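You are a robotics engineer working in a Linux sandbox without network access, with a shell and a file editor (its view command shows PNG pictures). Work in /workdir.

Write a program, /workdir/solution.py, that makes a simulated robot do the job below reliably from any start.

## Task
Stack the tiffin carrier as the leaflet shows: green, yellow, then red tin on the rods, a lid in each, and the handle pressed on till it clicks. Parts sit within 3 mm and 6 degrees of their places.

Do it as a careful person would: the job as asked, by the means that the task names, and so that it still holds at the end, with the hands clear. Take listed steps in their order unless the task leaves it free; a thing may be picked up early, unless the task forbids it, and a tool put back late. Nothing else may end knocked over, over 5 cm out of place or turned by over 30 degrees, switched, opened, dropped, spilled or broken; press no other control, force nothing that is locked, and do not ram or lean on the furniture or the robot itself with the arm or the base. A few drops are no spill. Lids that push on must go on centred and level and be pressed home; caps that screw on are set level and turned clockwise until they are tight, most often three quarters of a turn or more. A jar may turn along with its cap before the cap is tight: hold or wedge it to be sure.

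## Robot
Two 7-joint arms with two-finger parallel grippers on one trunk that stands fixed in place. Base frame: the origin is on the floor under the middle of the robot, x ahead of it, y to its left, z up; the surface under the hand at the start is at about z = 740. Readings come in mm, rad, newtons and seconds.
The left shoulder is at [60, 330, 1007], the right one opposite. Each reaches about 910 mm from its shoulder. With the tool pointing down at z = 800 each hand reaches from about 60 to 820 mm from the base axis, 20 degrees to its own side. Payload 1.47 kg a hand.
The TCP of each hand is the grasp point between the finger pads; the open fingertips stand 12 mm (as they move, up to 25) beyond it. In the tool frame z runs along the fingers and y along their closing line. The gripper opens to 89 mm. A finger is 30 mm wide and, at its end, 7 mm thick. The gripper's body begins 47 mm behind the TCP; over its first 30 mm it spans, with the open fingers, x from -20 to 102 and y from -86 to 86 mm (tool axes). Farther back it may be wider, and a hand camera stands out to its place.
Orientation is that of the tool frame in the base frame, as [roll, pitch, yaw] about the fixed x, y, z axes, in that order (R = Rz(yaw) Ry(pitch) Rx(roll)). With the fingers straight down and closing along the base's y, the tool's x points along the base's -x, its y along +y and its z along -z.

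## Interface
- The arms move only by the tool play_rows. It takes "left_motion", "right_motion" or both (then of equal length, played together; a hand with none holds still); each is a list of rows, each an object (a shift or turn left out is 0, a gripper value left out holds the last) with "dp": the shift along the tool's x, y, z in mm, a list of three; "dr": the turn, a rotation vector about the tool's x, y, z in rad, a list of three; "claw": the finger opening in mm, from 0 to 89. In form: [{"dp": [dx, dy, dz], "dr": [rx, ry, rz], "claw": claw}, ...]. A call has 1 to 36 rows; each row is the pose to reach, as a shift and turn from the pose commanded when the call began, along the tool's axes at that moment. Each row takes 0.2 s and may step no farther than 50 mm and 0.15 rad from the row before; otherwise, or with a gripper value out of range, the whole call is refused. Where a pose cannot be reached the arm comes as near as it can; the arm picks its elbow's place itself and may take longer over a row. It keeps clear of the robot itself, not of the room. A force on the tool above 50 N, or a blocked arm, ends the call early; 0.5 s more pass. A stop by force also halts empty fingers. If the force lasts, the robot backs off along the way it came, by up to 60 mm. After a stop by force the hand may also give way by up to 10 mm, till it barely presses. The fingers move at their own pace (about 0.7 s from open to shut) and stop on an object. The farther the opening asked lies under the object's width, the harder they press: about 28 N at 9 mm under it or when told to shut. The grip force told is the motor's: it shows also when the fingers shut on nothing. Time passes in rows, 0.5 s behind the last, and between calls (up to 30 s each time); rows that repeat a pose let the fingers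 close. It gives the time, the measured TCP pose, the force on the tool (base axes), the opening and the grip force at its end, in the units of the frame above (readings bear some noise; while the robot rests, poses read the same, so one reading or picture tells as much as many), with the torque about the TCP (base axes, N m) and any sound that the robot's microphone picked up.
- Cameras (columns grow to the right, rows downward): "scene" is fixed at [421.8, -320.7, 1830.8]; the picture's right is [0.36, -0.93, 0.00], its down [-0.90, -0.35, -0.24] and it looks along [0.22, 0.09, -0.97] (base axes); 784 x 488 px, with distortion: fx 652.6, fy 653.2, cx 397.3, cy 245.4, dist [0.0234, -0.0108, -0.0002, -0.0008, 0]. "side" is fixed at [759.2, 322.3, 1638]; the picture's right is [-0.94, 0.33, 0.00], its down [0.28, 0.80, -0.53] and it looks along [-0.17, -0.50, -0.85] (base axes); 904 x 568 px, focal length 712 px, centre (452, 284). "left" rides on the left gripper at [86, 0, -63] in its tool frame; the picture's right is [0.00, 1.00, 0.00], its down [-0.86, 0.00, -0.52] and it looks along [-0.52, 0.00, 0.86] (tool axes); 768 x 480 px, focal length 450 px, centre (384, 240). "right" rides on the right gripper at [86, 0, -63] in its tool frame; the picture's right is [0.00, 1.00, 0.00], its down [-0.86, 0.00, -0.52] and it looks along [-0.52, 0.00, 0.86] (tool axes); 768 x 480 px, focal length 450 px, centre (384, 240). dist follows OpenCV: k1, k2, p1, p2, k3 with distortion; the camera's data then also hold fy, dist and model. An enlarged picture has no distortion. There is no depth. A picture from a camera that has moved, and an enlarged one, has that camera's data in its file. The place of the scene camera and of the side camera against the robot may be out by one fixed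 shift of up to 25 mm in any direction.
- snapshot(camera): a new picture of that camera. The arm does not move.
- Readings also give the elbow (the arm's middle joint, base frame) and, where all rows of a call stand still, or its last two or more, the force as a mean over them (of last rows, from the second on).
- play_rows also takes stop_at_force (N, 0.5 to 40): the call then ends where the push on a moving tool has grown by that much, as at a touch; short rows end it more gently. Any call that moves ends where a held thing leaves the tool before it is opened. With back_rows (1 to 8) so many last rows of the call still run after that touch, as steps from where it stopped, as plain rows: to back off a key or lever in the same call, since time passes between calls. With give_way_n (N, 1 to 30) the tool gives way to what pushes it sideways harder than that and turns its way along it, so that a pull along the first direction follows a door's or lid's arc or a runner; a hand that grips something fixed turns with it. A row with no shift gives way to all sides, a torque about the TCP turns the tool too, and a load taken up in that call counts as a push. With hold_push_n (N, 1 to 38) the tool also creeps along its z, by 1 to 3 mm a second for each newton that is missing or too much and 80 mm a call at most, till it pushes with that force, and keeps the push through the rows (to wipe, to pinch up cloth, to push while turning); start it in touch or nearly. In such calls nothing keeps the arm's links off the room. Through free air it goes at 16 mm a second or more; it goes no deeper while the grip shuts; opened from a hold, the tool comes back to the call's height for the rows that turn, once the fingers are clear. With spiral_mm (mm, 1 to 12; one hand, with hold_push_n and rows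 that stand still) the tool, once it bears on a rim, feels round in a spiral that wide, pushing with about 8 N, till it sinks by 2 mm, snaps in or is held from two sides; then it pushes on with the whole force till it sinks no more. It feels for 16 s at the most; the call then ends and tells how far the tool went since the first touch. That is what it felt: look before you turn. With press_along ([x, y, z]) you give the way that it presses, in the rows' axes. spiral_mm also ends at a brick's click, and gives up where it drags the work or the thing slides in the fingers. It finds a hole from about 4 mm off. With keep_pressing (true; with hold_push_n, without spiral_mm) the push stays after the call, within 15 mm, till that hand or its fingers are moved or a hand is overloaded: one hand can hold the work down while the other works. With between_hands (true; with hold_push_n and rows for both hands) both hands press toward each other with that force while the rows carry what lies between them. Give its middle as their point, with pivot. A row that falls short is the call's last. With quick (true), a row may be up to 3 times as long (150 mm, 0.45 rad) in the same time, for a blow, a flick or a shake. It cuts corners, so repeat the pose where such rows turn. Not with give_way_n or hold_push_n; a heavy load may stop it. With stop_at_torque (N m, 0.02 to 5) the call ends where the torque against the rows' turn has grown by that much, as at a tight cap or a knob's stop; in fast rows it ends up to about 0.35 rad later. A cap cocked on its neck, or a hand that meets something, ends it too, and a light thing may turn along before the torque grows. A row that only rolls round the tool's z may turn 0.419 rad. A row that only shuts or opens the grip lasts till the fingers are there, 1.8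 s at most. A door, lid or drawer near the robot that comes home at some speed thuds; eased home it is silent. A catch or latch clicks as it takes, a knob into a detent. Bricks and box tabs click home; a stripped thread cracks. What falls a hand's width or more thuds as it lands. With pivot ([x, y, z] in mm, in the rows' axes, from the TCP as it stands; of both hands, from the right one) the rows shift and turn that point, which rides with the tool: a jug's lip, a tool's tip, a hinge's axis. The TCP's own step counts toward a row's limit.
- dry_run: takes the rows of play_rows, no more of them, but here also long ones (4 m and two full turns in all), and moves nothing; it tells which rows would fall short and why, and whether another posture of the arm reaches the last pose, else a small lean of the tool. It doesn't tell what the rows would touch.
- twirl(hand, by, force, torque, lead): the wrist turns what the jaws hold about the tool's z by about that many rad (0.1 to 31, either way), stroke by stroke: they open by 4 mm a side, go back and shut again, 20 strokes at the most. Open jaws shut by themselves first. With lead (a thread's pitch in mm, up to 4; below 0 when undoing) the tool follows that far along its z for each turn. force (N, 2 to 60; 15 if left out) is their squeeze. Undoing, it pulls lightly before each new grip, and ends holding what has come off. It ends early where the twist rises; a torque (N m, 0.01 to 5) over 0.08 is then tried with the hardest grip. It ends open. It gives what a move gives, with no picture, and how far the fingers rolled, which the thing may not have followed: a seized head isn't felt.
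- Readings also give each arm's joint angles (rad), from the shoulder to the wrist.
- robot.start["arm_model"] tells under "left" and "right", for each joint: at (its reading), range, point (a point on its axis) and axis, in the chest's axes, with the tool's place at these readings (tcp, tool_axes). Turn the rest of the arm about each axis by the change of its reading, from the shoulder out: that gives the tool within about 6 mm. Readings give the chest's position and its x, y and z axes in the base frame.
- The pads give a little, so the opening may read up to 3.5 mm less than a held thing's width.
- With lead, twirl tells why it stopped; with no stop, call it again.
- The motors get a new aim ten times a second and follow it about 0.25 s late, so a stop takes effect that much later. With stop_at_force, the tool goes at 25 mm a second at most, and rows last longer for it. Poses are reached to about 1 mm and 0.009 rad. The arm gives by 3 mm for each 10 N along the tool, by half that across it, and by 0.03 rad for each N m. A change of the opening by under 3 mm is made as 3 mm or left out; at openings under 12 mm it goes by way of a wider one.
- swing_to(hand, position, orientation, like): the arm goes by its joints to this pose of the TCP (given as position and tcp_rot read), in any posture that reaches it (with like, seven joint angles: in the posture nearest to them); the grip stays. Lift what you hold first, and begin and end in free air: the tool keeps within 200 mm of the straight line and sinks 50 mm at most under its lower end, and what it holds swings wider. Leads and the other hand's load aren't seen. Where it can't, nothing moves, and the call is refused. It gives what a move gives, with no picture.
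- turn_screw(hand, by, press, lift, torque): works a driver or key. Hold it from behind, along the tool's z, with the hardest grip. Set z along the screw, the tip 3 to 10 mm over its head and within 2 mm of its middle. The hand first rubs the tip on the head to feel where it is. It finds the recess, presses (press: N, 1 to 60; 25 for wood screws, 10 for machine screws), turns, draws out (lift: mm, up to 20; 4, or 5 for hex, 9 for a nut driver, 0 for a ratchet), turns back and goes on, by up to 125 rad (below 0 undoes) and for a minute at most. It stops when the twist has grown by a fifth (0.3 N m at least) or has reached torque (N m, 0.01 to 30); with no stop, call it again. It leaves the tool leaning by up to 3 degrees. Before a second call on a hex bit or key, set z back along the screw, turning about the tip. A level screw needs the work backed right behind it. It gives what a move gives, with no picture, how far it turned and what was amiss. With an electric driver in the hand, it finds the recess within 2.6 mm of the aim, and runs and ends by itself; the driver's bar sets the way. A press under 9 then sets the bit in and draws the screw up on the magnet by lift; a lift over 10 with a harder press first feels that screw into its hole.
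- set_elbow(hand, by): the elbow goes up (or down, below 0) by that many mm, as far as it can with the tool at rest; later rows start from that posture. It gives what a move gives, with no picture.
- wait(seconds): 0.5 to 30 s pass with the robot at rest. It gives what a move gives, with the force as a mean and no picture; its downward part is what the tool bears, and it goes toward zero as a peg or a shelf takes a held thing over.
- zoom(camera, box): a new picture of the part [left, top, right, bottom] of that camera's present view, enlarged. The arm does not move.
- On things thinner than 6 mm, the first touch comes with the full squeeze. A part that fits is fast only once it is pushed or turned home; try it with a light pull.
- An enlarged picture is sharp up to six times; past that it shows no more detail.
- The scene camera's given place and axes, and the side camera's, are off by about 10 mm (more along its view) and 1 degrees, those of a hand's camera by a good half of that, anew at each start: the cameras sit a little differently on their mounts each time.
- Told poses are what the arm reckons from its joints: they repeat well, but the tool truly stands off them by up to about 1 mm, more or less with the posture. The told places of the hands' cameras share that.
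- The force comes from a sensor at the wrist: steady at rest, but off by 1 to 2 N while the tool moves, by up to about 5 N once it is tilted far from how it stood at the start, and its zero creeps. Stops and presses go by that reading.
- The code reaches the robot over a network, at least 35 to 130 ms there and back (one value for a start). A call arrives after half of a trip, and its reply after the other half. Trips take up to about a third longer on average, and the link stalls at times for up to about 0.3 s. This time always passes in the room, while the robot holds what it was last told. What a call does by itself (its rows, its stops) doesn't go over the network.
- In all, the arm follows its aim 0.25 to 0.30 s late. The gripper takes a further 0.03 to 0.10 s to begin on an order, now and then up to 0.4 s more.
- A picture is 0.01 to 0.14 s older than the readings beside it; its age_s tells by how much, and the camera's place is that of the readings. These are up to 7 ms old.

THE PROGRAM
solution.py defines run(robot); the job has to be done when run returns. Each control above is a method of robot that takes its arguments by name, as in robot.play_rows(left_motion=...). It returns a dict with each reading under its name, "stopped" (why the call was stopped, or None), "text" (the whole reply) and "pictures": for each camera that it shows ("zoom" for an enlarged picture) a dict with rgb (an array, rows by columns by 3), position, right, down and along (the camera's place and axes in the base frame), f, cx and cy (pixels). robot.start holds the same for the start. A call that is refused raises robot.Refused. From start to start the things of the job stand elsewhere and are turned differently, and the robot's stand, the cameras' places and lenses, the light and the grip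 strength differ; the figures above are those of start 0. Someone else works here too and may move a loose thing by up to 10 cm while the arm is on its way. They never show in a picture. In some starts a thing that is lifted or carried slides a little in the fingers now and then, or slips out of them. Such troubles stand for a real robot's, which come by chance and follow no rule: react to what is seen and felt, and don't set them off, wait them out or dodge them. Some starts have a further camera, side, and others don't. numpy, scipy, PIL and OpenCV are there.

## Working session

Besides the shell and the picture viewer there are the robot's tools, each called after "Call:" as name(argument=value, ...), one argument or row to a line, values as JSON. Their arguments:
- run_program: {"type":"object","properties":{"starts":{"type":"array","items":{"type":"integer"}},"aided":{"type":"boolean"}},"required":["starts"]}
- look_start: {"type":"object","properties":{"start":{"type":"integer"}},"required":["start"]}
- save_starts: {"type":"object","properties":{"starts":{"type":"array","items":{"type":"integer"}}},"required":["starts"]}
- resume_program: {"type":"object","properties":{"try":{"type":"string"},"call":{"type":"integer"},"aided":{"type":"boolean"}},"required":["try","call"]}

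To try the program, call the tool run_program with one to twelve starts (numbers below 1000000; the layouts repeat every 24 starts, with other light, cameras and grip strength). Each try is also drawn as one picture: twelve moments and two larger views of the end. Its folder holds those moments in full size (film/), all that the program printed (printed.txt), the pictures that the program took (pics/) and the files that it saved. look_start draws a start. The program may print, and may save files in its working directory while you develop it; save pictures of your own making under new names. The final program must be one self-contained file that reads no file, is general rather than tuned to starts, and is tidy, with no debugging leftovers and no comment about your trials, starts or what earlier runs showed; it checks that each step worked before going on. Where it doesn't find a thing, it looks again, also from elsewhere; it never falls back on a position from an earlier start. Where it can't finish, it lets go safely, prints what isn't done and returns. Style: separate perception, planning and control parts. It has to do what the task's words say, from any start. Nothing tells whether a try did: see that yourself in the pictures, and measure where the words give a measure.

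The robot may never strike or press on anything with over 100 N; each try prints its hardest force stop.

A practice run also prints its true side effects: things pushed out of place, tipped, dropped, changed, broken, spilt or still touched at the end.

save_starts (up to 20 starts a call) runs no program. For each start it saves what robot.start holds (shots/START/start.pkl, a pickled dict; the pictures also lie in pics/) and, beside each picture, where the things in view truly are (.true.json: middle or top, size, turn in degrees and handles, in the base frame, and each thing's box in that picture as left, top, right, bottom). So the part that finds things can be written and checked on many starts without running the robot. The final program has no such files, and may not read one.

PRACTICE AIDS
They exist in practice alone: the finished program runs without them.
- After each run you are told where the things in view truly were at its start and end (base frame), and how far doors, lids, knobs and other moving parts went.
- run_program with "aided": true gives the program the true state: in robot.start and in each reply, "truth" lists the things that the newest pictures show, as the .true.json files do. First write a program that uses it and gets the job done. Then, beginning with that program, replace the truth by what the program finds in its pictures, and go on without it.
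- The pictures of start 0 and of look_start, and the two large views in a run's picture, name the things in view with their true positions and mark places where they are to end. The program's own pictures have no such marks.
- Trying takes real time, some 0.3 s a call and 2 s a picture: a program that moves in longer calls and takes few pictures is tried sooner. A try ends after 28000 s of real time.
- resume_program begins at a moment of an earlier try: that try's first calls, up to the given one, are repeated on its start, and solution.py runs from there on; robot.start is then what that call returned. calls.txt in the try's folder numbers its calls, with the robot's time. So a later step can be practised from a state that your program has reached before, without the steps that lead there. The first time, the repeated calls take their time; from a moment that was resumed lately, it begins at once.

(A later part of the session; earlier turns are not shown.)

```bash
cd /workdir; cat > truthlib.py <<'E'
import json,glob,pickle,numpy as np
def truth(i):
    out=[]
    for f in sorted(glob.glob(f'/workdir/shots/{i}/pics/*.true.json')):
        for t in json.load(open(f))['things']:
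            if not any(o['name']==t['name'] and np.allclose(o.get('centre',0),t.get('centre',0),atol=2) for o in out): out.append(t)
    return sorted(out,key=lambda t:t['name'])
def start(i): return pickle.load(open(f'/workdir/shots/{i}/start.pkl','rb'))
E
python3 -c "
from truthlib import *
for i in range(24):
    s=start(i)
    print('==',i,list(s['pictures']),'L',s['left_position'],'R',s['right_position'],s['right_tcp_rot'],'chest',s['chest position'],s['chest axes'][0],'scene',s['pictures']['scene']['position'],s['pictures']['scene']['f'],s['pictures']['left']['f'],s['pictures']['right']['f'])
    for t in truth(i):
        print('   ',t['name'],t['centre'],t['size'],t['yaw'],t['tilt'],t['foot_top_z'],{k:v for k,v in t.items() if k not in ('name','centre','size','yaw','tilt','foot_top_z','box')} or '')
"
```

```text
== 0 ['scene', 'right', 'left', 'side'] L [390.1, 37.2, 1094.5] R [463.8, -306.9, 1010.6] [-3.14, -0.002, 3.14] chest [0.0, -0.0, 1006.9] [1.0, -0.0002, 0.0] scene [ 421.8 -320.7 1830.8] 652.6 449.7 449.7
    green tin [442.0, -379.0, 764.0] [145.0, 104.0, 48.0] 65.0 0 [740.0, 788.0] 
    red tin [830.0, -571.0, 764.0] [145.0, 104.0, 48.0] 104.0 0 [740.0, 788.0] 
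    tiffin frame [567.0, -147.0, 827.0] [144.0, 112.0, 174.0] 6.0 0 [740.0, 914.0] 
    tiffin handle [739.0, -223.0, 750.0] [145.0, 24.0, 48.0] -169.0 96 [735.0, 764.0] 
    tin lid [669.0, 89.0, 748.0] [104.0, 104.0, 17.0] -75.0 0 [740.0, 757.0] 
    tin lid [701.0, -405.0, 748.0] [104.0, 104.0, 17.0] -1.0 0 [740.0, 757.0] 
    tin lid [747.0, -100.0, 748.0] [104.0, 104.0, 17.0] -110.0 0 [740.0, 757.0] 
    yellow tin [529.0, 29.0, 764.0] [145.0, 104.0, 48.0] 85.0 0 [740.0, 788.0] 
== 1 ['scene', 'right', 'left', 'side'] L [386.4, 64.0, 1087.8] R [389.3, -251.1, 1094.1] [-3.141, 0.003, 3.14] chest [0.1, 0.1, 1006.9] [1.0, -0.0002, 0.0] scene [ 654.5 -234.  1801.6] 516.3 449.7 449.7
    green tin [570.0, -377.0, 764.0] [145.0, 104.0, 48.0] -85.0 0 [740.0, 788.0] 
    red tin [484.0, -568.0, 764.0] [145.0, 104.0, 48.0] -152.0 0 [740.0, 788.0] 
    tiffin frame [553.0, -191.0, 827.0] [144.0, 112.0, 174.0] 108.0 0 [740.0, 914.0] 
    tiffin handle [770.0, -153.0, 764.0] [145.0, 24.0, 48.0] -113.0 0 [740.0, 788.0] 
    tin lid [719.0, 150.0, 748.0] [104.0, 104.0, 17.0] 81.0 0 [740.0, 757.0] 
    tin lid [734.0, -354.0, 748.0] [104.0, 104.0, 17.0] 148.0 0 [740.0, 757.0] 
    tin lid [663.0, 6.0, 748.0] [104.0, 104.0, 17.0] -75.0 0 [740.0, 757.0] 
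    yellow tin [490.0, 113.0, 764.0] [145.0, 104.0, 48.0] 156.0 0 [740.0, 788.0] 
== 2 ['scene', 'right', 'left', 'side'] L [380.9, 90.5, 1079.8] R [325.3, -630.1, 1033.3] [3.141, 0.0, 3.141] chest [-0.0, 0.1, 1006.9] [1.0, -0.0002, 0.0] scene [ 320.6 -437.  1790.6] 582.8 449.7 449.7
    green tin [547.0, -411.0, 764.0] [145.0, 104.0, 48.0] -16.0 0 [740.0, 788.0] 
    red tin [730.0, -420.0, 764.0] [145.0, 104.0, 48.0] -117.0 0 [740.0, 788.0] 
    tiffin frame [538.0, -191.0, 827.0] [144.0, 112.0, 174.0] 112.0 0 [740.0, 914.0] 
    tiffin handle [747.0, -77.0, 750.0] [145.0, 24.0, 48.0] -76.0 96 [735.0, 764.0] 
    tin lid [487.0, 225.0, 748.0] [104.0, 104.0, 17.0] 113.0 0 [740.0, 757.0] 
    tin lid [700.0, -244.0, 748.0] [104.0, 104.0, 17.0] -90.0 0 [740.0, 757.0] 
    tin lid [740.0, 109.0, 748.0] [104.0, 104.0, 17.0] -70.0 0 [740.0, 757.0] 
    yellow tin [581.0, 29.0, 764.0] [145.0, 104.0, 48.0] 3.0 0 [740.0, 788.0] 
== 3 ['scene', 'right', 'left', 'side'] L [431.0, 169.2, 1021.2] R [444.6, -126.0, 1000.3] [-3.14, -0.002, -3.14] chest [-0.0, 0.3, 1007.0] [1.0, 0.0, 0.0] scene [ 445.4  167.2 1751. ] 504.4 449.7 449.7
    green tin [499.0, -120.0, 764.0] [145.0, 104.0, 48.0] -35.0 0 [740.0, 788.0] 
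    red tin [650.0, -391.0, 764.0] [145.0, 104.0, 48.0] -14.0 0 [740.0, 788.0] 
    tiffin frame [711.0, -39.0, 827.0] [144.0, 112.0, 174.0] -99.0 0 [740.0, 914.0] 
    tiffin handle [834.0, 10.0, 764.0] [145.0, 24.0, 48.0] -111.0 0 [740.0, 788.0] 
    tin lid [682.0, 325.0, 748.0] [104.0, 104.0, 17.0] 40.0 0 [740.0, 757.0] 
    tin lid [767.0, -235.0, 748.0] [104.0, 104.0, 17.0] 134.0 0 [740.0, 757.0] 
    tin lid [709.0, 131.0, 748.0] [104.0, 104.0, 17.0] 27.0 0 [740.0, 757.0] 
    yellow tin [521.0, 49.0, 764.0] [145.0, 104.0, 48.0] 3.0 0 [740.0, 788.0] 
== 4 ['scene', 'right', 'left', 'side'] L [431.7, 169.0, 999.4] R [424.8, -184.0, 1052.4] [3.142, -0.002, 3.14] chest [-0.1, -0.1, 1006.9] [1.0, -0.0002, 0.0] scene [  97.  -356.7 2048.7] 652.6 449.7 449.7
    green tin [530.0, -364.0, 764.0] [145.0, 104.0, 48.0] -86.0 0 [740.0, 788.0] 
    red tin [540.0, -559.0, 764.0] [145.0, 104.0, 48.0] -1.0 0 [740.0, 788.0] 
    tiffin frame [661.0, -184.0, 827.0] [144.0, 112.0, 174.0] 8.0 0 [740.0, 914.0] 
    tiffin handle [788.0, -153.0, 764.0] [145.0, 24.0, 48.0] -99.0 0 [740.0, 788.0] 
    tin lid [599.0, 184.0, 748.0] [104.0, 104.0, 17.0] -88.0 0 [740.0, 757.0] 
    tin lid [465.0, -162.0, 748.0] [104.0, 104.0, 17.0] 74.0 0 [740.0, 757.0] 
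    tin lid [697.0, 17.0, 748.0] [104.0, 104.0, 17.0] 13.0 0 [740.0, 757.0] 
    yellow tin [421.0, 34.0, 764.0] [145.0, 104.0, 48.0] -115.0 0 [740.0, 788.0] 
== 5 ['scene', 'right', 'left', 'side'] L [378.3, 101.3, 1064.7] R [423.3, -187.3, 1015.5] [3.14, 0.0, 3.141] chest [0.2, -0.1, 1007.0] [1.0, -0.0002, 0.0] scene [ 384.2   51.3 1810. ] 617.5 449.7 449.7
    green tin [538.0, -253.0, 764.0] [145.0, 104.0, 48.0] -16.0 0 [740.0, 788.0] 
    red tin [638.0, -534.0, 764.0] [145.0, 104.0, 48.0] -144.0 0 [740.0, 788.0] 
    tiffin frame [609.0, -75.0, 827.0] [144.0, 112.0, 174.0] -171.0 0 [740.0, 914.0] 
    tiffin handle [744.0, -110.0, 764.0] [145.0, 24.0, 48.0] -105.0 0 [740.0, 788.0] 
    tin lid [737.0, 300.0, 748.0] [104.0, 104.0, 17.0] 2.0 0 [740.0, 757.0] 
    tin lid [803.0, -394.0, 748.0] [104.0, 104.0, 17.0] 176.0 0 [740.0, 757.0] 
    tin lid [731.0, 78.0, 748.0] [104.0, 104.0, 17.0] 168.0 0 [740.0, 757.0] 
    yellow tin [460.0, 164.0, 764.0] [145.0, 104.0, 48.0] -158.0 0 [740.0, 788.0] 
== 6 ['scene', 'right', 'left', 'side'] L [435.0, 158.7, 1002.7] R [442.7, -240.3, 1094.6] [-3.141, 0.0, 3.141] chest [0.1, 0.1, 1007.0] [1.0, -0.0002, 0.0] scene [ 507.9  -81.4 1850.6] 652.6 449.7 449.7
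    green tin [549.0, -287.0, 764.0] [145.0, 104.0, 48.0] -63.0 0 [740.0, 788.0] 
    red tin [721.0, -503.0, 764.0] [145.0, 104.0, 48.0] -12.0 0 [740.0, 788.0] 
    tiffin frame [679.0, -81.0, 827.0] [144.0, 112.0, 174.0] -150.0 0 [740.0, 914.0] 
    tiffin handle [422.0, -90.0, 750.0] [145.0, 24.0, 48.0] -55.0 96 [735.0, 764.0] 
    tin lid [723.0, 291.0, 748.0] [104.0, 104.0, 17.0] -7.0 0 [740.0, 757.0] 
    tin lid [753.0, -283.0, 748.0] [104.0, 104.0, 17.0] 0.0 0 [740.0, 757.0] 
    tin lid [681.0, 76.0, 748.0] [104.0, 104.0, 17.0] -93.0 0 [740.0, 757.0] 
    yellow tin [531.0, 95.0, 764.0] [145.0, 104.0, 48.0] -4.0 0 [740.0, 788.0] 
== 7 ['scene', 'right', 'left', 'side'] L [416.3, 202.3, 1065.0] R [424.7, -251.3, 1071.9] [3.141, 0.0, 3.138] chest [-0.0, 0.0, 1007.0] [1.0, -0.0002, 0.0] scene [ 364.2  -13.2 1827.9] 636.6 449.7 449.7
    green tin [421.0, -201.0, 764.0] [145.0, 104.0, 48.0] -61.0 0 [740.0, 788.0] 
    red tin [687.0, -546.0, 764.0] [145.0, 104.0, 48.0] -72.0 0 [740.0, 788.0] 
    tiffin frame [614.0, -113.0, 827.0] [144.0, 112.0, 174.0] -89.0 0 [740.0, 914.0] 
    tiffin handle [728.0, -83.0, 750.0] [145.0, 24.0, 48.0] -100.0 96 [735.0, 764.0] 
    tin lid [844.0, 270.0, 748.0] [104.0, 104.0, 17.0] -20.0 0 [740.0, 757.0] 
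    tin lid [717.0, -331.0, 748.0] [104.0, 104.0, 17.0] -114.0 0 [740.0, 757.0] 
    tin lid [732.0, 126.0, 748.0] [104.0, 104.0, 17.0] -89.0 0 [740.0, 757.0] 
    yellow tin [557.0, 69.0, 764.0] [145.0, 104.0, 48.0] -78.0 0 [740.0, 788.0] 
== 8 ['scene', 'right', 'left', 'side'] L [415.4, 204.0, 1045.2] R [421.5, -191.3, 1081.3] [-3.141, 0.0, -3.142] chest [0.0, 0.2, 1007.0] [1.0, -0.0002, 0.0] scene [ 219.1 -201.  2139.3] 652.6 449.7 449.7
    green tin [447.0, -150.0, 764.0] [145.0, 104.0, 48.0] -61.0 0 [740.0, 788.0] 
    red tin [467.0, -460.0, 764.0] [145.0, 104.0, 48.0] 95.0 0 [740.0, 788.0] 
    tiffin frame [623.0, -68.0, 827.0] [144.0, 112.0, 174.0] -173.0 0 [740.0, 914.0] 
    tiffin handle [765.0, -71.0, 750.0] [145.0, 24.0, 48.0] 77.0 96 [735.0, 764.0] 
    tin lid [682.0, 382.0, 748.0] [104.0, 104.0, 17.0] -46.0 0 [740.0, 757.0] 
    tin lid [660.0, -445.0, 748.0] [104.0, 104.0, 17.0] 33.0 0 [740.0, 757.0] 
    tin lid [707.0, 111.0, 748.0] [104.0, 104.0, 17.0] -168.0 0 [740.0, 757.0] 
    yellow tin [480.0, 155.0, 764.0] [145.0, 104.0, 48.0] 114.0 0 [740.0, 788.0] 
== 9 ['scene', 'right', 'left', 'side'] L [427.9, 175.6, 1012.2] R [397.7, -236.8, 1091.6] [3.141, 0.0, 3.142] chest [0.2, -0.1, 1006.9] [1.0, -0.0002, 0.0] scene [ 274.3 -208.3 1817.2] 652.6 449.7 449.7
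    green tin [432.0, -213.0, 764.0] [145.0, 104.0, 48.0] -66.0 0 [740.0, 788.0] 
    red tin [758.0, -529.0, 764.0] [145.0, 104.0, 48.0] 9.0 0 [740.0, 788.0] 
    tiffin frame [631.0, -105.0, 827.0] [144.0, 112.0, 174.0] -89.0 0 [740.0, 914.0] 
    tiffin handle [611.0, -406.0, 750.0] [145.0, 24.0, 48.0] 17.0 96 [735.0, 764.0] 
    tin lid [630.0, 272.0, 748.0] [104.0, 104.0, 17.0] -129.0 0 [740.0, 757.0] 
    tin lid [717.0, -267.0, 748.0] [104.0, 104.0, 17.0] -62.0 0 [740.0, 757.0] 
    tin lid [718.0, 63.0, 748.0] [104.0, 104.0, 17.0] 144.0 0 [740.0, 757.0] 
    yellow tin [431.0, -34.0, 764.0] [145.0, 104.0, 48.0] -177.0 0 [740.0, 788.0] 
== 10 ['scene', 'right', 'left', 'side'] L [432.6, 164.6, 1010.6] R [426.2, -180.5, 1006.9] [-3.141, 0.0, 3.141] chest [-0.1, -0.0, 1007.1] [1.0, -0.0002, 0.0] scene [ 394.8  204.5 1843.7] 539.2 449.7 449.7
    green tin [482.0, -240.0, 764.0] [145.0, 104.0, 48.0] -9.0 0 [740.0, 788.0] 
    red tin [756.0, -478.0, 764.0] [145.0, 104.0, 48.0] 22.0 0 [740.0, 788.0] 
    tiffin frame [563.0, -34.0, 827.0] [144.0, 112.0, 174.0] 8.0 0 [740.0, 914.0] 
    tiffin handle [731.0, -77.0, 750.0] [145.0, 24.0, 48.0] 37.0 96 [735.0, 764.0] 
    tin lid [688.0, 342.0, 748.0] [104.0, 104.0, 17.0] 73.0 0 [740.0, 757.0] 
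    tin lid [764.0, -256.0, 748.0] [104.0, 104.0, 17.0] -160.0 0 [740.0, 757.0] 
    tin lid [713.0, 162.0, 748.0] [104.0, 104.0, 17.0] -70.0 0 [740.0, 757.0] 
    yellow tin [482.0, 167.0, 764.0] [145.0, 104.0, 48.0] 10.0 0 [740.0, 788.0] 
== 11 ['scene', 'right', 'left', 'side'] L [399.0, 542.2, 1062.5] R [366.9, -282.3, 1077.3] [3.141, 0.0, -3.142] chest [-0.1, -0.0, 1007.0] [1.0, -0.0002, 0.0] scene [ 348.9  -98.5 1959.2] 652.6 449.7 449.7
    green tin [515.0, -401.0, 764.0] [145.0, 104.0, 48.0] -96.0 0 [740.0, 788.0] 
    red tin [729.0, -577.0, 764.0] [145.0, 104.0, 48.0] 179.0 0 [740.0, 788.0] 
    tiffin frame [526.0, -178.0, 827.0] [144.0, 112.0, 174.0] -4.0 0 [740.0, 914.0] 
    tiffin handle [727.0, -173.0, 750.0] [145.0, 24.0, 48.0] 82.0 96 [735.0, 764.0] 
    tin lid [748.0, 159.0, 748.0] [104.0, 104.0, 17.0] -7.0 0 [740.0, 757.0] 
    tin lid [689.0, -412.0, 748.0] [104.0, 104.0, 17.0] 175.0 0 [740.0, 757.0] 
    tin lid [742.0, -13.0, 748.0] [104.0, 104.0, 17.0] -105.0 0 [740.0, 757.0] 
    yellow tin [576.0, 29.0, 764.0] [145.0, 104.0, 48.0] 58.0 0 [740.0, 788.0] 
== 12 ['scene', 'right', 'left', 'side'] L [431.7, 166.1, 1055.0] R [406.7, -219.7, 1032.0] [-3.141, -0.002, 3.142] chest [0.0, 0.1, 1007.1] [1.0, -0.0002, 0.0] scene [ 432.3   -6.  1744.7] 483.2 449.7 449.7
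    green tin [489.0, -322.0, 764.0] [145.0, 104.0, 48.0] -10.0 0 [740.0, 788.0] 
    red tin [550.0, -501.0, 764.0] [145.0, 104.0, 48.0] -164.0 0 [740.0, 788.0] 
    tiffin frame [581.0, -147.0, 827.0] [144.0, 112.0, 174.0] -95.0 0 [740.0, 914.0] 
    tiffin handle [726.0, -165.0, 750.0] [145.0, 24.0, 48.0] -54.0 96 [735.0, 764.0] 
    tin lid [638.0, 179.0, 748.0] [104.0, 104.0, 17.0] 12.0 0 [740.0, 757.0] 
    tin lid [733.0, -346.0, 748.0] [104.0, 104.0, 17.0] -114.0 0 [740.0, 757.0] 
    tin lid [735.0, 47.0, 748.0] [104.0, 104.0, 17.0] -178.0 0 [740.0, 757.0] 
    yellow tin [473.0, 35.0, 764.0] [145.0, 104.0, 48.0] 109.0 0 [740.0, 788.0] 
== 13 ['scene', 'right', 'left', 'side'] L [415.8, 203.3, 1063.2] R [413.4, -208.2, 1095.0] [-3.138, -0.002, 3.137] chest [-0.1, 0.0, 1006.9] [1.0, -0.0002, 0.0] scene [ 342.6  202.5 1758.3] 540.3 449.7 449.7
    green tin [511.0, -306.0, 764.0] [145.0, 104.0, 48.0] -78.0 0 [740.0, 788.0] 
    red tin [736.0, -433.0, 764.0] [145.0, 104.0, 48.0] -1.0 0 [740.0, 788.0] 
    tiffin frame [519.0, -101.0, 827.0] [144.0, 112.0, 174.0] 169.0 0 [740.0, 914.0] 
    tiffin handle [704.0, -98.0, 750.0] [145.0, 24.0, 48.0] -156.0 96 [735.0, 764.0] 
    tin lid [556.0, 260.0, 748.0] [104.0, 104.0, 17.0] 167.0 0 [740.0, 757.0] 
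    tin lid [690.0, -271.0, 748.0] [104.0, 104.0, 17.0] -87.0 0 [740.0, 757.0] 
    tin lid [703.0, 81.0, 748.0] [104.0, 104.0, 17.0] -126.0 0 [740.0, 757.0] 
    yellow tin [512.0, 81.0, 764.0] [145.0, 104.0, 48.0] 17.0 0 [740.0, 788.0] 
== 14 ['scene', 'right', 'left', 'side'] L [374.4, 113.7, 1085.9] R [430.8, -168.4, 1025.4] [-3.14, 0.002, -3.142] chest [0.1, 0.2, 1007.0] [1.0, -0.0002, 0.0] scene [ 352.4 -178.3 1793. ] 652.6 449.7 449.7
    green tin [559.0, -266.0, 764.0] [145.0, 104.0, 48.0] 161.0 0 [740.0, 788.0] 
    red tin [663.0, -463.0, 764.0] [145.0, 104.0, 48.0] -123.0 0 [740.0, 788.0] 
    tiffin frame [577.0, -74.0, 827.0] [144.0, 112.0, 174.0] -169.0 0 [740.0, 914.0] 
    tiffin handle [745.0, -91.0, 750.0] [145.0, 24.0, 48.0] 91.0 96 [735.0, 764.0] 
    tin lid [631.0, 312.0, 748.0] [104.0, 104.0, 17.0] 160.0 0 [740.0, 757.0] 
    tin lid [745.0, -296.0, 748.0] [104.0, 104.0, 17.0] -172.0 0 [740.0, 757.0] 
    tin lid [795.0, 79.0, 748.0] [104.0, 104.0, 17.0] 48.0 0 [740.0, 757.0] 
    yellow tin [627.0, 101.0, 764.0] [145.0, 104.0, 48.0] -111.0 0 [740.0, 788.0] 
== 15 ['scene', 'right', 'left', 'side'] L [440.8, 228.4, 1012.3] R [440.5, -142.2, 1062.7] [-3.139, 0.0, 3.141] chest [0.1, -0.1, 1006.8] [1.0, -0.0002, 0.0] scene [ 363.   -82.7 1834.1] 596.0 449.7 449.7
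    green tin [502.0, -301.0, 764.0] [145.0, 104.0, 48.0] 131.0 0 [740.0, 788.0] 
    red tin [595.0, -489.0, 764.0] [145.0, 104.0, 48.0] 16.0 0 [740.0, 788.0] 
    tiffin frame [525.0, -87.0, 827.0] [144.0, 112.0, 174.0] 35.0 0 [740.0, 914.0] 
    tiffin handle [680.0, -54.0, 750.0] [145.0, 24.0, 48.0] -111.0 96 [735.0, 764.0] 
    tin lid [738.0, 333.0, 748.0] [104.0, 104.0, 17.0] -103.0 0 [740.0, 757.0] 
    tin lid [687.0, -267.0, 748.0] [104.0, 104.0, 17.0] -178.0 0 [740.0, 757.0] 
    tin lid [729.0, 127.0, 748.0] [104.0, 104.0, 17.0] -70.0 0 [740.0, 757.0] 
    yellow tin [568.0, 140.0, 764.0] [145.0, 104.0, 48.0] 100.0 0 [740.0, 788.0] 
== 16 ['scene', 'right', 'left', 'side'] L [417.2, 199.6, 1038.1] R [427.0, -179.6, 1075.0] [-3.139, 0.002, 3.14] chest [0.1, -0.1, 1006.9] [1.0, -0.0002, 0.0] scene [ 882.   -23.  1771.7] 516.3 449.7 449.7
    green tin [467.0, -310.0, 764.0] [145.0, 104.0, 48.0] 11.0 0 [740.0, 788.0] 
    red tin [566.0, -531.0, 764.0] [145.0, 104.0, 48.0] -135.0 0 [740.0, 788.0] 
    tiffin frame [524.0, -114.0, 827.0] [144.0, 112.0, 174.0] -164.0 0 [740.0, 914.0] 
    tiffin handle [714.0, -116.0, 764.0] [145.0, 24.0, 48.0] -122.0 0 [740.0, 788.0] 
    tin lid [486.0, 246.0, 748.0] [104.0, 104.0, 17.0] 13.0 0 [740.0, 757.0] 
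    tin lid [695.0, -301.0, 748.0] [104.0, 104.0, 17.0] -179.0 0 [740.0, 757.0] 
    tin lid [784.0, 196.0, 748.0] [104.0, 104.0, 17.0] 128.0 0 [740.0, 757.0] 
    yellow tin [603.0, 57.0, 764.0] [145.0, 104.0, 48.0] -27.0 0 [740.0, 788.0] 
== 17 ['scene', 'right', 'left', 'side'] L [565.9, 313.1, 1000.9] R [373.6, -116.9, 1088.5] [3.142, 0.0, 3.142] chest [-0.1, -0.1, 1006.9] [1.0, -0.0002, 0.0] scene [ 333.8   32.6 1794. ] 652.6 449.7 449.7
    green tin [406.0, -148.0, 764.0] [145.0, 104.0, 48.0] -147.0 0 [740.0, 788.0] 
    red tin [559.0, -441.0, 764.0] [145.0, 104.0, 48.0] -80.0 0 [740.0, 788.0] 
    tiffin frame [602.0, -48.0, 827.0] [144.0, 112.0, 174.0] 78.0 0 [740.0, 914.0] 
    tiffin handle [746.0, -21.0, 750.0] [145.0, 24.0, 48.0] 68.0 96 [735.0, 764.0] 
    tin lid [709.0, 335.0, 748.0] [104.0, 104.0, 17.0] 162.0 0 [740.0, 757.0] 
    tin lid [730.0, -253.0, 748.0] [104.0, 104.0, 17.0] -127.0 0 [740.0, 757.0] 
    tin lid [663.0, 174.0, 748.0] [104.0, 104.0, 17.0] 139.0 0 [740.0, 757.0] 
    yellow tin [454.0, 175.0, 764.0] [145.0, 104.0, 48.0] 0.0 0 [740.0, 788.0] 
== 18 ['scene', 'right', 'left', 'side'] L [378.3, 101.5, 1072.0] R [429.3, -174.3, 1029.6] [3.14, 0.002, 3.14] chest [-0.0, 0.1, 1007.0] [1.0, -0.0002, 0.0] scene [ 357.4   41.1 1780.2] 505.6 449.7 449.7
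    green tin [535.0, -234.0, 764.0] [145.0, 104.0, 48.0] -42.0 0 [740.0, 788.0] 
    red tin [677.0, -502.0, 764.0] [145.0, 104.0, 48.0] 39.0 0 [740.0, 788.0] 
    tiffin frame [534.0, -33.0, 827.0] [144.0, 112.0, 174.0] -169.0 0 [740.0, 914.0] 
    tiffin handle [725.0, -155.0, 750.0] [145.0, 24.0, 48.0] -3.0 96 [735.0, 764.0] 
    tin lid [706.0, 38.0, 748.0] [104.0, 104.0, 17.0] -39.0 0 [740.0, 757.0] 
    tin lid [760.0, -310.0, 748.0] [104.0, 104.0, 17.0] 159.0 0 [740.0, 757.0] 
    tin lid [870.0, 130.0, 748.0] [104.0, 104.0, 17.0] 18.0 0 [740.0, 757.0] 
    yellow tin [422.0, 155.0, 764.0] [145.0, 104.0, 48.0] -15.0 0 [740.0, 788.0] 
== 19 ['scene', 'right', 'left', 'side'] L [482.6, 228.4, 988.9] R [420.5, -193.1, 1079.0] [-3.141, 0.0, 3.142] chest [0.1, 0.1, 1007.0] [1.0, -0.0002, 0.0] scene [ 362.1  114.5 1801.7] 501.8 449.7 449.7
    green tin [564.0, -297.0, 764.0] [145.0, 104.0, 48.0] -45.0 0 [740.0, 788.0] 
    red tin [688.0, -530.0, 764.0] [145.0, 104.0, 48.0] -76.0 0 [740.0, 788.0] 
    tiffin frame [640.0, -103.0, 827.0] [144.0, 112.0, 174.0] 148.0 0 [740.0, 914.0] 
    tiffin handle [800.0, -110.0, 764.0] [145.0, 24.0, 48.0] -92.0 0 [740.0, 788.0] 
    tin lid [779.0, 262.0, 748.0] [104.0, 104.0, 17.0] 128.0 0 [740.0, 757.0] 
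    tin lid [757.0, -322.0, 748.0] [104.0, 104.0, 17.0] 152.0 0 [740.0, 757.0] 
    tin lid [712.0, 71.0, 748.0] [104.0, 104.0, 17.0] 57.0 0 [740.0, 757.0] 
    yellow tin [380.0, 70.0, 764.0] [145.0, 104.0, 48.0] 128.0 0 [740.0, 788.0] 
== 20 ['scene', 'right', 'left', 'side'] L [500.6, 320.0, 1008.1] R [450.2, -108.1, 1015.4] [3.141, 0.0, 3.141] chest [0.2, 0.1, 1007.0] [1.0, -0.0002, 0.0] scene [ 507.  -159.6 1787.3] 447.6 449.7 449.7
    green tin [566.0, -222.0, 764.0] [145.0, 104.0, 48.0] 150.0 0 [740.0, 788.0] 
    red tin [616.0, -393.0, 764.0] [145.0, 104.0, 48.0] 163.0 0 [740.0, 788.0] 
    tiffin frame [529.0, -12.0, 827.0] [144.0, 112.0, 174.0] -171.0 0 [740.0, 914.0] 
    tiffin handle [740.0, 26.0, 750.0] [145.0, 24.0, 48.0] -103.0 96 [735.0, 764.0] 
    tin lid [614.0, 313.0, 748.0] [104.0, 104.0, 17.0] -87.0 0 [740.0, 757.0] 
    tin lid [737.0, -225.0, 748.0] [104.0, 104.0, 17.0] -70.0 0 [740.0, 757.0] 
    tin lid [749.0, 188.0, 748.0] [104.0, 104.0, 17.0] -85.0 0 [740.0, 757.0] 
    yellow tin [560.0, 157.0, 764.0] [145.0, 104.0, 48.0] -9.0 0 [740.0, 788.0] 
== 21 ['scene', 'right', 'left', 'side'] L [429.1, 173.6, 1006.9] R [448.0, -117.5, 1013.2] [3.142, 0.0, 3.14] chest [-0.0, -0.2, 1007.0] [1.0, -0.0002, 0.0] scene [ 462.5   23.9 1782.6] 522.6 449.7 449.7
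    green tin [488.0, -229.0, 764.0] [145.0, 104.0, 48.0] -6.0 0 [740.0, 788.0] 
    red tin [616.0, -410.0, 764.0] [145.0, 104.0, 48.0] -175.0 0 [740.0, 788.0] 
    tiffin frame [574.0, -1.0, 827.0] [144.0, 112.0, 174.0] 79.0 0 [740.0, 914.0] 
    tiffin handle [742.0, -97.0, 750.0] [145.0, 24.0, 48.0] -89.0 96 [735.0, 764.0] 
    tin lid [694.0, 331.0, 748.0] [104.0, 104.0, 17.0] 5.0 0 [740.0, 757.0] 
    tin lid [783.0, -269.0, 748.0] [104.0, 104.0, 17.0] 84.0 0 [740.0, 757.0] 
    tin lid [730.0, 86.0, 748.0] [104.0, 104.0, 17.0] 83.0 0 [740.0, 757.0] 
    yellow tin [525.0, 202.0, 764.0] [145.0, 104.0, 48.0] 144.0 0 [740.0, 788.0] 
== 22 ['scene', 'right', 'left', 'side'] L [419.3, 196.5, 1021.0] R [415.7, -203.6, 1084.0] [-3.141, 0.0, 3.14] chest [0.0, -0.1, 1007.0] [1.0, -0.0002, 0.0] scene [ 391.9  -15.  1844.5] 545.9 449.7 449.7
    green tin [424.0, -304.0, 764.0] [145.0, 104.0, 48.0] -161.0 0 [740.0, 788.0] 
    red tin [672.0, -557.0, 764.0] [145.0, 104.0, 48.0] -172.0 0 [740.0, 788.0] 
    tiffin frame [516.0, -110.0, 827.0] [144.0, 112.0, 174.0] -82.0 0 [740.0, 914.0] 
    tiffin handle [716.0, -78.0, 750.0] [145.0, 24.0, 48.0] -121.0 96 [735.0, 764.0] 
    tin lid [722.0, 268.0, 748.0] [104.0, 104.0, 17.0] -166.0 0 [740.0, 757.0] 
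    tin lid [618.0, -320.0, 748.0] [104.0, 104.0, 17.0] -78.0 0 [740.0, 757.0] 
    tin lid [755.0, 106.0, 748.0] [104.0, 104.0, 17.0] -81.0 0 [740.0, 757.0] 
    yellow tin [529.0, 74.0, 764.0] [145.0, 104.0, 48.0] -126.0 0 [740.0, 788.0] 
== 23 ['scene', 'right', 'left', 'side'] L [446.8, 121.7, 1046.4] R [451.2, -262.7, 1019.5] [3.14, 0.0, 3.14] chest [0.1, -0.1, 1007.1] [1.0, -0.0002, 0.0] scene [ 334.7  -80.1 1770.6] 619.3 449.7 449.7
    green tin [434.0, -291.0, 764.0] [145.0, 104.0, 48.0] -59.0 0 [740.0, 788.0] 
    red tin [623.0, -484.0, 764.0] [145.0, 104.0, 48.0] -1.0 0 [740.0, 788.0] 
    tiffin frame [644.0, -124.0, 827.0] [144.0, 112.0, 174.0] -87.0 0 [740.0, 914.0] 
    tiffin handle [817.0, -170.0, 750.0] [145.0, 24.0, 48.0] 25.0 96 [735.0, 764.0] 
    tin lid [781.0, 286.0, 748.0] [104.0, 104.0, 17.0] -62.0 0 [740.0, 757.0] 
    tin lid [694.0, -347.0, 748.0] [104.0, 104.0, 17.0] -87.0 0 [740.0, 757.0] 
    tin lid [666.0, 62.0, 748.0] [104.0, 104.0, 17.0] -76.0 0 [740.0, 757.0] 
    yellow tin [521.0, 60.0, 764.0] [145.0, 104.0, 48.0] -102.0 0 [740.0, 788.0] 
```

```bash
cd /workdir; cat > solution.py <<'E'
import numpy as np, os, sys, time
def run(robot):
    print(os.getcwd(), os.listdir('.'), sys.version, os.cpu_count())
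    print([a for a in dir(robot) if not a.startswith('_')])
    print(robot.start.get('truth'))
    for cam,box in [('scene',[290,0,600,195]),('side',[280,266,400,346]),('side',[400,230,560,370]),('side',[400,455,530,560]),('side',[480,360,630,485]),('side',[440,0,640,135]),('side',[680,130,904,320]),('right',[400,315,560,435]),('right',[690,255,768,315])]:
        r=robot.zoom(camera=cam,box=box)
        p=r['pictures']['zoom']
        print(cam,box,{k:(v if k!='rgb' else v.shape) for k,v in p.items()})
    print(r['text']); print(r.keys())
    r=robot.play_rows(right_motion=[{'dp':[0,0,-10]}])
    print(r['text']); print(r.keys(), r['pictures'].keys())
    r=robot.dry_run(right_motion=[{'dp':[-600,0,100]}])
    print(r)
    r=robot.snapshot(camera='right')
    print(r['text']); print(r.keys(), r['pictures'].keys())
E
```

```text
(no output)
```

Call:
run_program(
  starts=[0],
  aided=true,
)

```text
start 0: the program ran to its end; ended at 2 s after 12 calls; force stops 0; side effects: none; picture: runs/003_start0/film.png
truly, at the start (base frame, mm): tiffin frame middle [567.0, -147.0, 827.0], turned 6.0 degrees; green tin middle [442.0, -379.0, 764.0], turned 65.0 degrees; tin lid middle [669.0, 89.0, 748.0], turned -75.0 degrees; yellow tin middle [529.0, 29.0, 764.0], turned 85.0 degrees; tin lid middle [701.0, -405.0, 748.0], turned -1.0 degrees; red tin middle [830.0, -571.0, 764.0], turned 104.0 degrees; tin lid middle [747.0, -100.0, 748.0], turned -110.0 degrees; tiffin handle middle [739.0, -223.0, 750.0], turned -169.0 degrees
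truly, at the end (base frame, mm): tiffin frame middle [567.0, -147.0, 827.0], turned 6.0 degrees; green tin middle [442.0, -379.0, 764.0], turned 65.0 degrees; tin lid middle [669.0, 89.0, 748.0], turned -75.0 degrees; yellow tin middle [529.0, 29.0, 764.0], turned 85.0 degrees; tin lid middle [701.0, -405.0, 748.0], turned -1.0 degrees; red tin middle [830.0, -571.0, 764.0], turned 104.0 degrees; tin lid middle [747.0, -100.0, 748.0], turned -110.0 degrees; tiffin handle middle [739.0, -223.0, 750.0], turned -169.0 degrees
0, -306.7, 1020.9]
right_tcp_rot: [-3.14, 0.0, 3.14]
right_ft_force: [0.1, 0.0, 0.3]
right_ft_torque: [0.01, 0.01, 0.0]
right_finger_gap: 88.8
right_grip_force: 0.1
right_joint angles: [1.227, -0.494, -0.97, 2.124, -0.417, 1.335, -2.719]
right_elbow: [63.0, -451.1, 1279.0]
right joints allow a turn about the tool's z of: [6.109, -0.873]
chest position: [0.0, -0.0, 1006.9]
chest axes: [[1.0, 0.0, 0.0], [0.0, 1.0, 0.0], [0.0, 0.0, 1.0]]
dict_keys(['stopped', 'text', 'clock', 'left_position', 'left_tcp_rot', 'left_ft_force', 'left_ft_torque', 'left_finger_gap', 'left_grip_force', 'left_joint angles', 'left_elbow', 'right_position', 'right_tcp_rot', 'right_ft_force', 'right_ft_torque', 'right_finger_gap', 'right_grip_force', 'right_joint angles', 'right_elbow', "right joints allow a turn about the tool's z of", 'chest position', 'chest axes', 'truth', 'pictures']) dict_keys([])
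{'stopped': None, 'text': 'right hand would fall short: row 1 (row 1: joint 1 at its end (1 is at the shoulder); short by 321.0 mm and 0.0 rad; no clear posture reaches the last pose from here)', 'right hand would fall short': 'row 1 (row 1: joint 1 at its end (1 is at the shoulder); short by 321.0 mm and 0.0 rad; no clear posture reaches the last pose from here)', 'truth': [{'name': 'tiffin frame', 'centre': [567.0, -147.0, 827.0], 'size': [144.0, 112.0, 174.0], 'yaw': 6.0, 'tilt': 0, 'foot_top_z': [740.0, 914.0]}, {'name': 'green tin', 'centre': [442.0, -379.0, 764.0], 'size': [145.0, 104.0, 48.0], 'yaw': 65.0, 'tilt': 0, 'foot_top_z': [740.0, 788.0]}, {'name': 'tin lid', 'centre': [669.0, 89.0, 748.0], 'size': [104.0, 104.0, 17.0], 'yaw': -75.0, 'tilt': 0, 'foot_top_z': [740.0, 757.0]}, {'name': 'yellow tin', 'centre': [529.0, 29.0, 764.0], 'size': [145.0, 104.0, 48.0], 'yaw': 85.0, 'tilt': 0, 'foot_top_z': [740.0, 788.0]}, {'name': 'tin lid', 'centre': [701.0, -405.0, 748.0], 'size': [104.0, 104.0, 17.0], 'yaw': -1.0, 'tilt': 0, 'foot_top_z': [740.0, 757.0]}, {'name': 'red tin', 'centre': [830.0, -571.0, 764.0], 'size': [145.0, 104.0, 48.0], 'yaw': 104.0, 'tilt': 0, 'foot_top_z': [740.0, 788.0]}, {'name': 'tin lid', 'centre': [747.0, -100.0, 748.0], 'size': [104.0, 104.0, 17.0], 'yaw': -110.0, 'tilt': 0, 'foot_top_z': [740.0, 757.0]}, {'name': 'tiffin handle', 'centre': [739.0, -223.0, 750.0], 'size': [145.0, 24.0, 48.0], 'yaw': -169.0, 'tilt': 96, 'foot_top_z': [735.0, 764.0]}], 'pictures': {}}
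taken
dict_keys(['stopped', 'text', 'taken', 'truth', 'pictures']) dict_keys(['right'])
```

```bash
cd /workdir; ls -R runs/003_start0; cut -c1-400 runs/003_start0/printed.txt; cat runs/003_start0/calls.txt
```

```text
runs/003_start0:
calls.txt
film
film.png
pics
printed.txt
solution.py

runs/003_start0/film:
00_0s.png
01_0s.png
02_0s.png
03_0s.png
04_0s.png
05_0s.png
06_2s.png
07_2s.png
08_2s.png
09_2s.png
10_2s.png
11_2s.png

runs/003_start0/pics:
000_left.json
000_left.png
000_right.json
000_right.png
000_scene.json
000_scene.png
000_side.json
000_side.png
001_zoom.json
001_zoom.png
002_zoom.json
002_zoom.png
003_zoom.json
003_zoom.png
004_zoom.json
004_zoom.png
005_zoom.json
005_zoom.png
006_zoom.json
006_zoom.png
007_zoom.json
007_zoom.png
008_zoom.json
008_zoom.png
009_zoom.json
009_zoom.png
012_right.json
012_right.png
/workdir/runs/003_start0 ['.link', 'solution.py', 'printed.txt', 'pics'] 3.13.15 (main, Aug  5 2026, 12:25:43) [GCC 15.3.0] 2
['Refused', 'start']
[{'name': 'tiffin frame', 'centre': [567.0, -147.0, 827.0], 'size': [144.0, 112.0, 174.0], 'yaw': 6.0, 'tilt': 0, 'foot_top_z': [740.0, 914.0]}, {'name': 'green tin', 'centre': [442.0, -379.0, 764.0], 'size': [145.0, 104.0, 48.0], 'yaw': 65.0, 'tilt': 0, 'foot_top_z': [740.0, 788.0]}, {'name': 'tin lid', 'centre': [669.0, 89.0, 748.0], 'size': [104.0, 104.0, 17.0], 'yaw': -75.0, 'tilt': 0, 'foot_t
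scene [290, 0, 600, 195] {'position': array([ 421.8, -320.7, 1830.8]), 'right': array([ 0.3641, -0.9314,  0.    ]), 'down': array([-0.9048, -0.3537, -0.2372]), 'along': array([ 0.2209,  0.0864, -0.9715]), 'f': 1641.8, 'cx': 272.1, 'cy': 614.7, 'age_s': 0.12, 'rgb': (488, 784, 3)}
side [280, 266, 400, 346] {'position': array([ 759.2,  322.3, 1638. ]), 'right': array([-0.9447,  0.3279,  0.    ]), 'down': array([ 0.2783,  0.8016, -0.5291]), 'along': array([-0.1735, -0.4999, -0.8486]), 'f': 5057.0, 'cx': 1247.2, 'cy': 127.8, 'age_s': 0.122, 'rgb': (568, 904, 3)}
side [400, 230, 560, 370] {'position': array([ 759.2,  322.3, 1638. ]), 'right': array([-0.9447,  0.3279,  0.    ]), 'down': array([ 0.2783,  0.8016, -0.5291]), 'along': array([-0.1735, -0.4999, -0.8486]), 'f': 2889.7, 'cx': 338.4, 'cy': 219.1, 'age_s': 0.112, 'rgb': (568, 904, 3)}
side [400, 455, 530, 560] {'position': array([ 759.2,  322.3, 1638. ]), 'right': array([-0.9447,  0.3279,  0.    ]), 'down': array([ 0.2783,  0.8016, -0.5291]), 'along': array([-0.1735, -0.4999, -0.8486]), 'f': 3853.0, 'cx': 381.7, 'cy': -925.0, 'age_s': 0.112, 'rgb': (568, 904, 3)}
side [480, 360, 630, 485] {'position': array([ 759.2,  322.3, 1638. ]), 'right': array([-0.9447,  0.3279,  0.    ]), 'down': array([ 0.2783,  0.8016, -0.5291]), 'along': array([-0.1735, -0.4999, -0.8486]), 'f': 3236.5, 'cx': -16.0, 'cy': -345.3, 'age_s': 0.112, 'rgb': (568, 904, 3)}
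side [440, 0, 640, 135] {'position': array([ 759.2,  322.3, 1638. ]), 'right': array([-0.9447,  0.3279,  0.    ]), 'down': array([ 0.2783,  0.8016, -0.5291]), 'along': array([-0.1735, -0.4999, -0.8486]), 'f': 2996.7, 'cx': 81.7, 'cy': 1194.9, 'age_s': 0.112, 'rgb': (568, 904, 3)}
side [680, 130, 904, 320] {'position': array([ 759.2,  322.3, 1638. ]), 'right': array([-0.9447,  0.3279,  0.    ]), 'down': array([ 0.2783,  0.8016, -0.5291]), 'along': array([-0.1735, -0.4999, -0.8486]), 'f': 2129.3, 'cx': -447.2, 'cy': 460.4, 'age_s': 0.135, 'rgb': (568, 904, 3)}
right [400, 315, 560, 435] {'position': array([ 378.4, -306.1, 1074.6]), 'right': array([ 2.e-03,  1.e+00, -2.e-04]), 'down': array([ 0.8565, -0.0016,  0.5162]), 'along': array([ 0.5162, -0.0012, -0.8565]), 'f': 1798.6, 'cx': 0.0, 'cy': -300.0, 'age_s': 0.123, 'rgb': (480, 768, 3)}
right [690, 255, 768, 315] {'position': array([ 378.4, -306.1, 1074.6]), 'right': array([ 2.e-03,  1.e+00, -2.e-04]), 'down': array([ 0.8565, -0.0016,  0.5161]), 'along': array([ 0.5161, -0.0012, -0.8565]), 'f': 3597.3, 'cx': -2304.0, 'cy': -120.0, 'age_s': 0.123, 'rgb': (480, 768, 3)}
8.00 times; it has an f, cx and cy of its own
dict_keys(['stopped', 'text', '8.00 times; it has an f, cx and cy of its own', 'truth', 'pictures'])
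clock: 1.7
left_position: [390.1, 37.2, 1094.5]
left_tcp_rot: [3.141, 0.0, 3.141]
left_ft_force: [0.0, 0.0, 0.2]
left_ft_torque: [-0.01, 0.0, 0.0]
left_finger_gap: 88.8
left_grip_force: 0.0
left_joint angles: [0.621, -0.124, 0.098, 1.81, 0.012, 1.454, -2.426]
left_elbow: [70.0, 316.9, 1304.1]
right_position: [464.0, -306.7, 1020.9]
right_tcp_rot: [-3.14, 0.0, 3.14]
right_ft_force: [0.1, 0.0, 0.3]
right_ft_torque: [0.01, 0.01, 0.0]
right_finger_gap: 88.8
right_grip_force: 0.1
right_joint angles: [1.227, -0.494, -0.97, 2.124, -0.417, 1.335, -2.719]
right_elbow: [63.0, -451.1, 1279.0]
right joints allow a turn about the tool's z of: [6.109, -0.873]
chest position: [0.0, -0.0, 1006.9]
chest axes: [[1.0, 0.0, 0.0], [0.0, 1.0, 0.0], [0.0, 0.0, 1.0]]
dict_keys(['stopped', 'text', 'clock', 'left_position', 'left_tcp_rot', 'left_ft_force', 'left_ft_torque', 'left_finger_gap', 'left_grip_force', 'left_joint angles', 'left_elbow', 'right_position', 'right_tcp_rot', 'right_ft_force', 'right_ft_torque', 'right_finger_gap', 'right_grip_force', 'right_joint angles', 'right_elbow', "right joints allow a turn about the tool's z of", 'chest position', 'c
{'stopped': None, 'text': 'right hand would fall short: row 1 (row 1: joint 1 at its end (1 is at the shoulder); short by 321.0 mm and 0.0 rad; no clear posture reaches the last pose from here)', 'right hand would fall short': 'row 1 (row 1: joint 1 at its end (1 is at the shoulder); short by 321.0 mm and 0.0 rad; no clear posture reaches the last pose from here)', 'truth': [{'name': 'tiffin frame
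taken
dict_keys(['stopped', 'text', 'taken', 'truth', 'pictures']) dict_keys(['right'])
1 0.1 s zoom
2 0.2 s zoom
3 0.3 s zoom
4 0.4 s zoom
5 0.5 s zoom
6 0.6 s zoom
7 0.7 s zoom
8 0.8 s zoom
9 0.9 s zoom
10 1.7 s play_rows
11 1.8 s dry_run
12 1.9 s snapshot
```

```bash
cd /workdir; cat > mont.py <<'E'
import sys,cv2,numpy as np
def mont(files,out,cols=2,w=784,h=490):
    ims=[]
    for f in files:
        im=cv2.imread(f) if isinstance(f,str) else f
        im=cv2.resize(im,(w,h),interpolation=cv2.INTER_AREA)
        if isinstance(f,str): cv2.putText(im,f.split('/')[-1][:-4],(5,18),0,0.6,(0,255,255),2)
        ims.append(im)
    while len(ims)%cols: ims.append(np.zeros_like(ims[0]))
    cv2.imwrite(out,np.vstack([np.hstack(ims[i:i+cols]) for i in range(0,len(ims),cols)]))
if __name__=='__main__':
    cols=int(sys.argv[1]); w=int(sys.argv[2])
    mont(sys.argv[3:],'/workdir/pics/m.png',cols,w,int(w*0.625))
E
python3 mont.py 2 784 runs/003_start0/pics/00[1-9]_zoom.png
```

```text
(no output)
```

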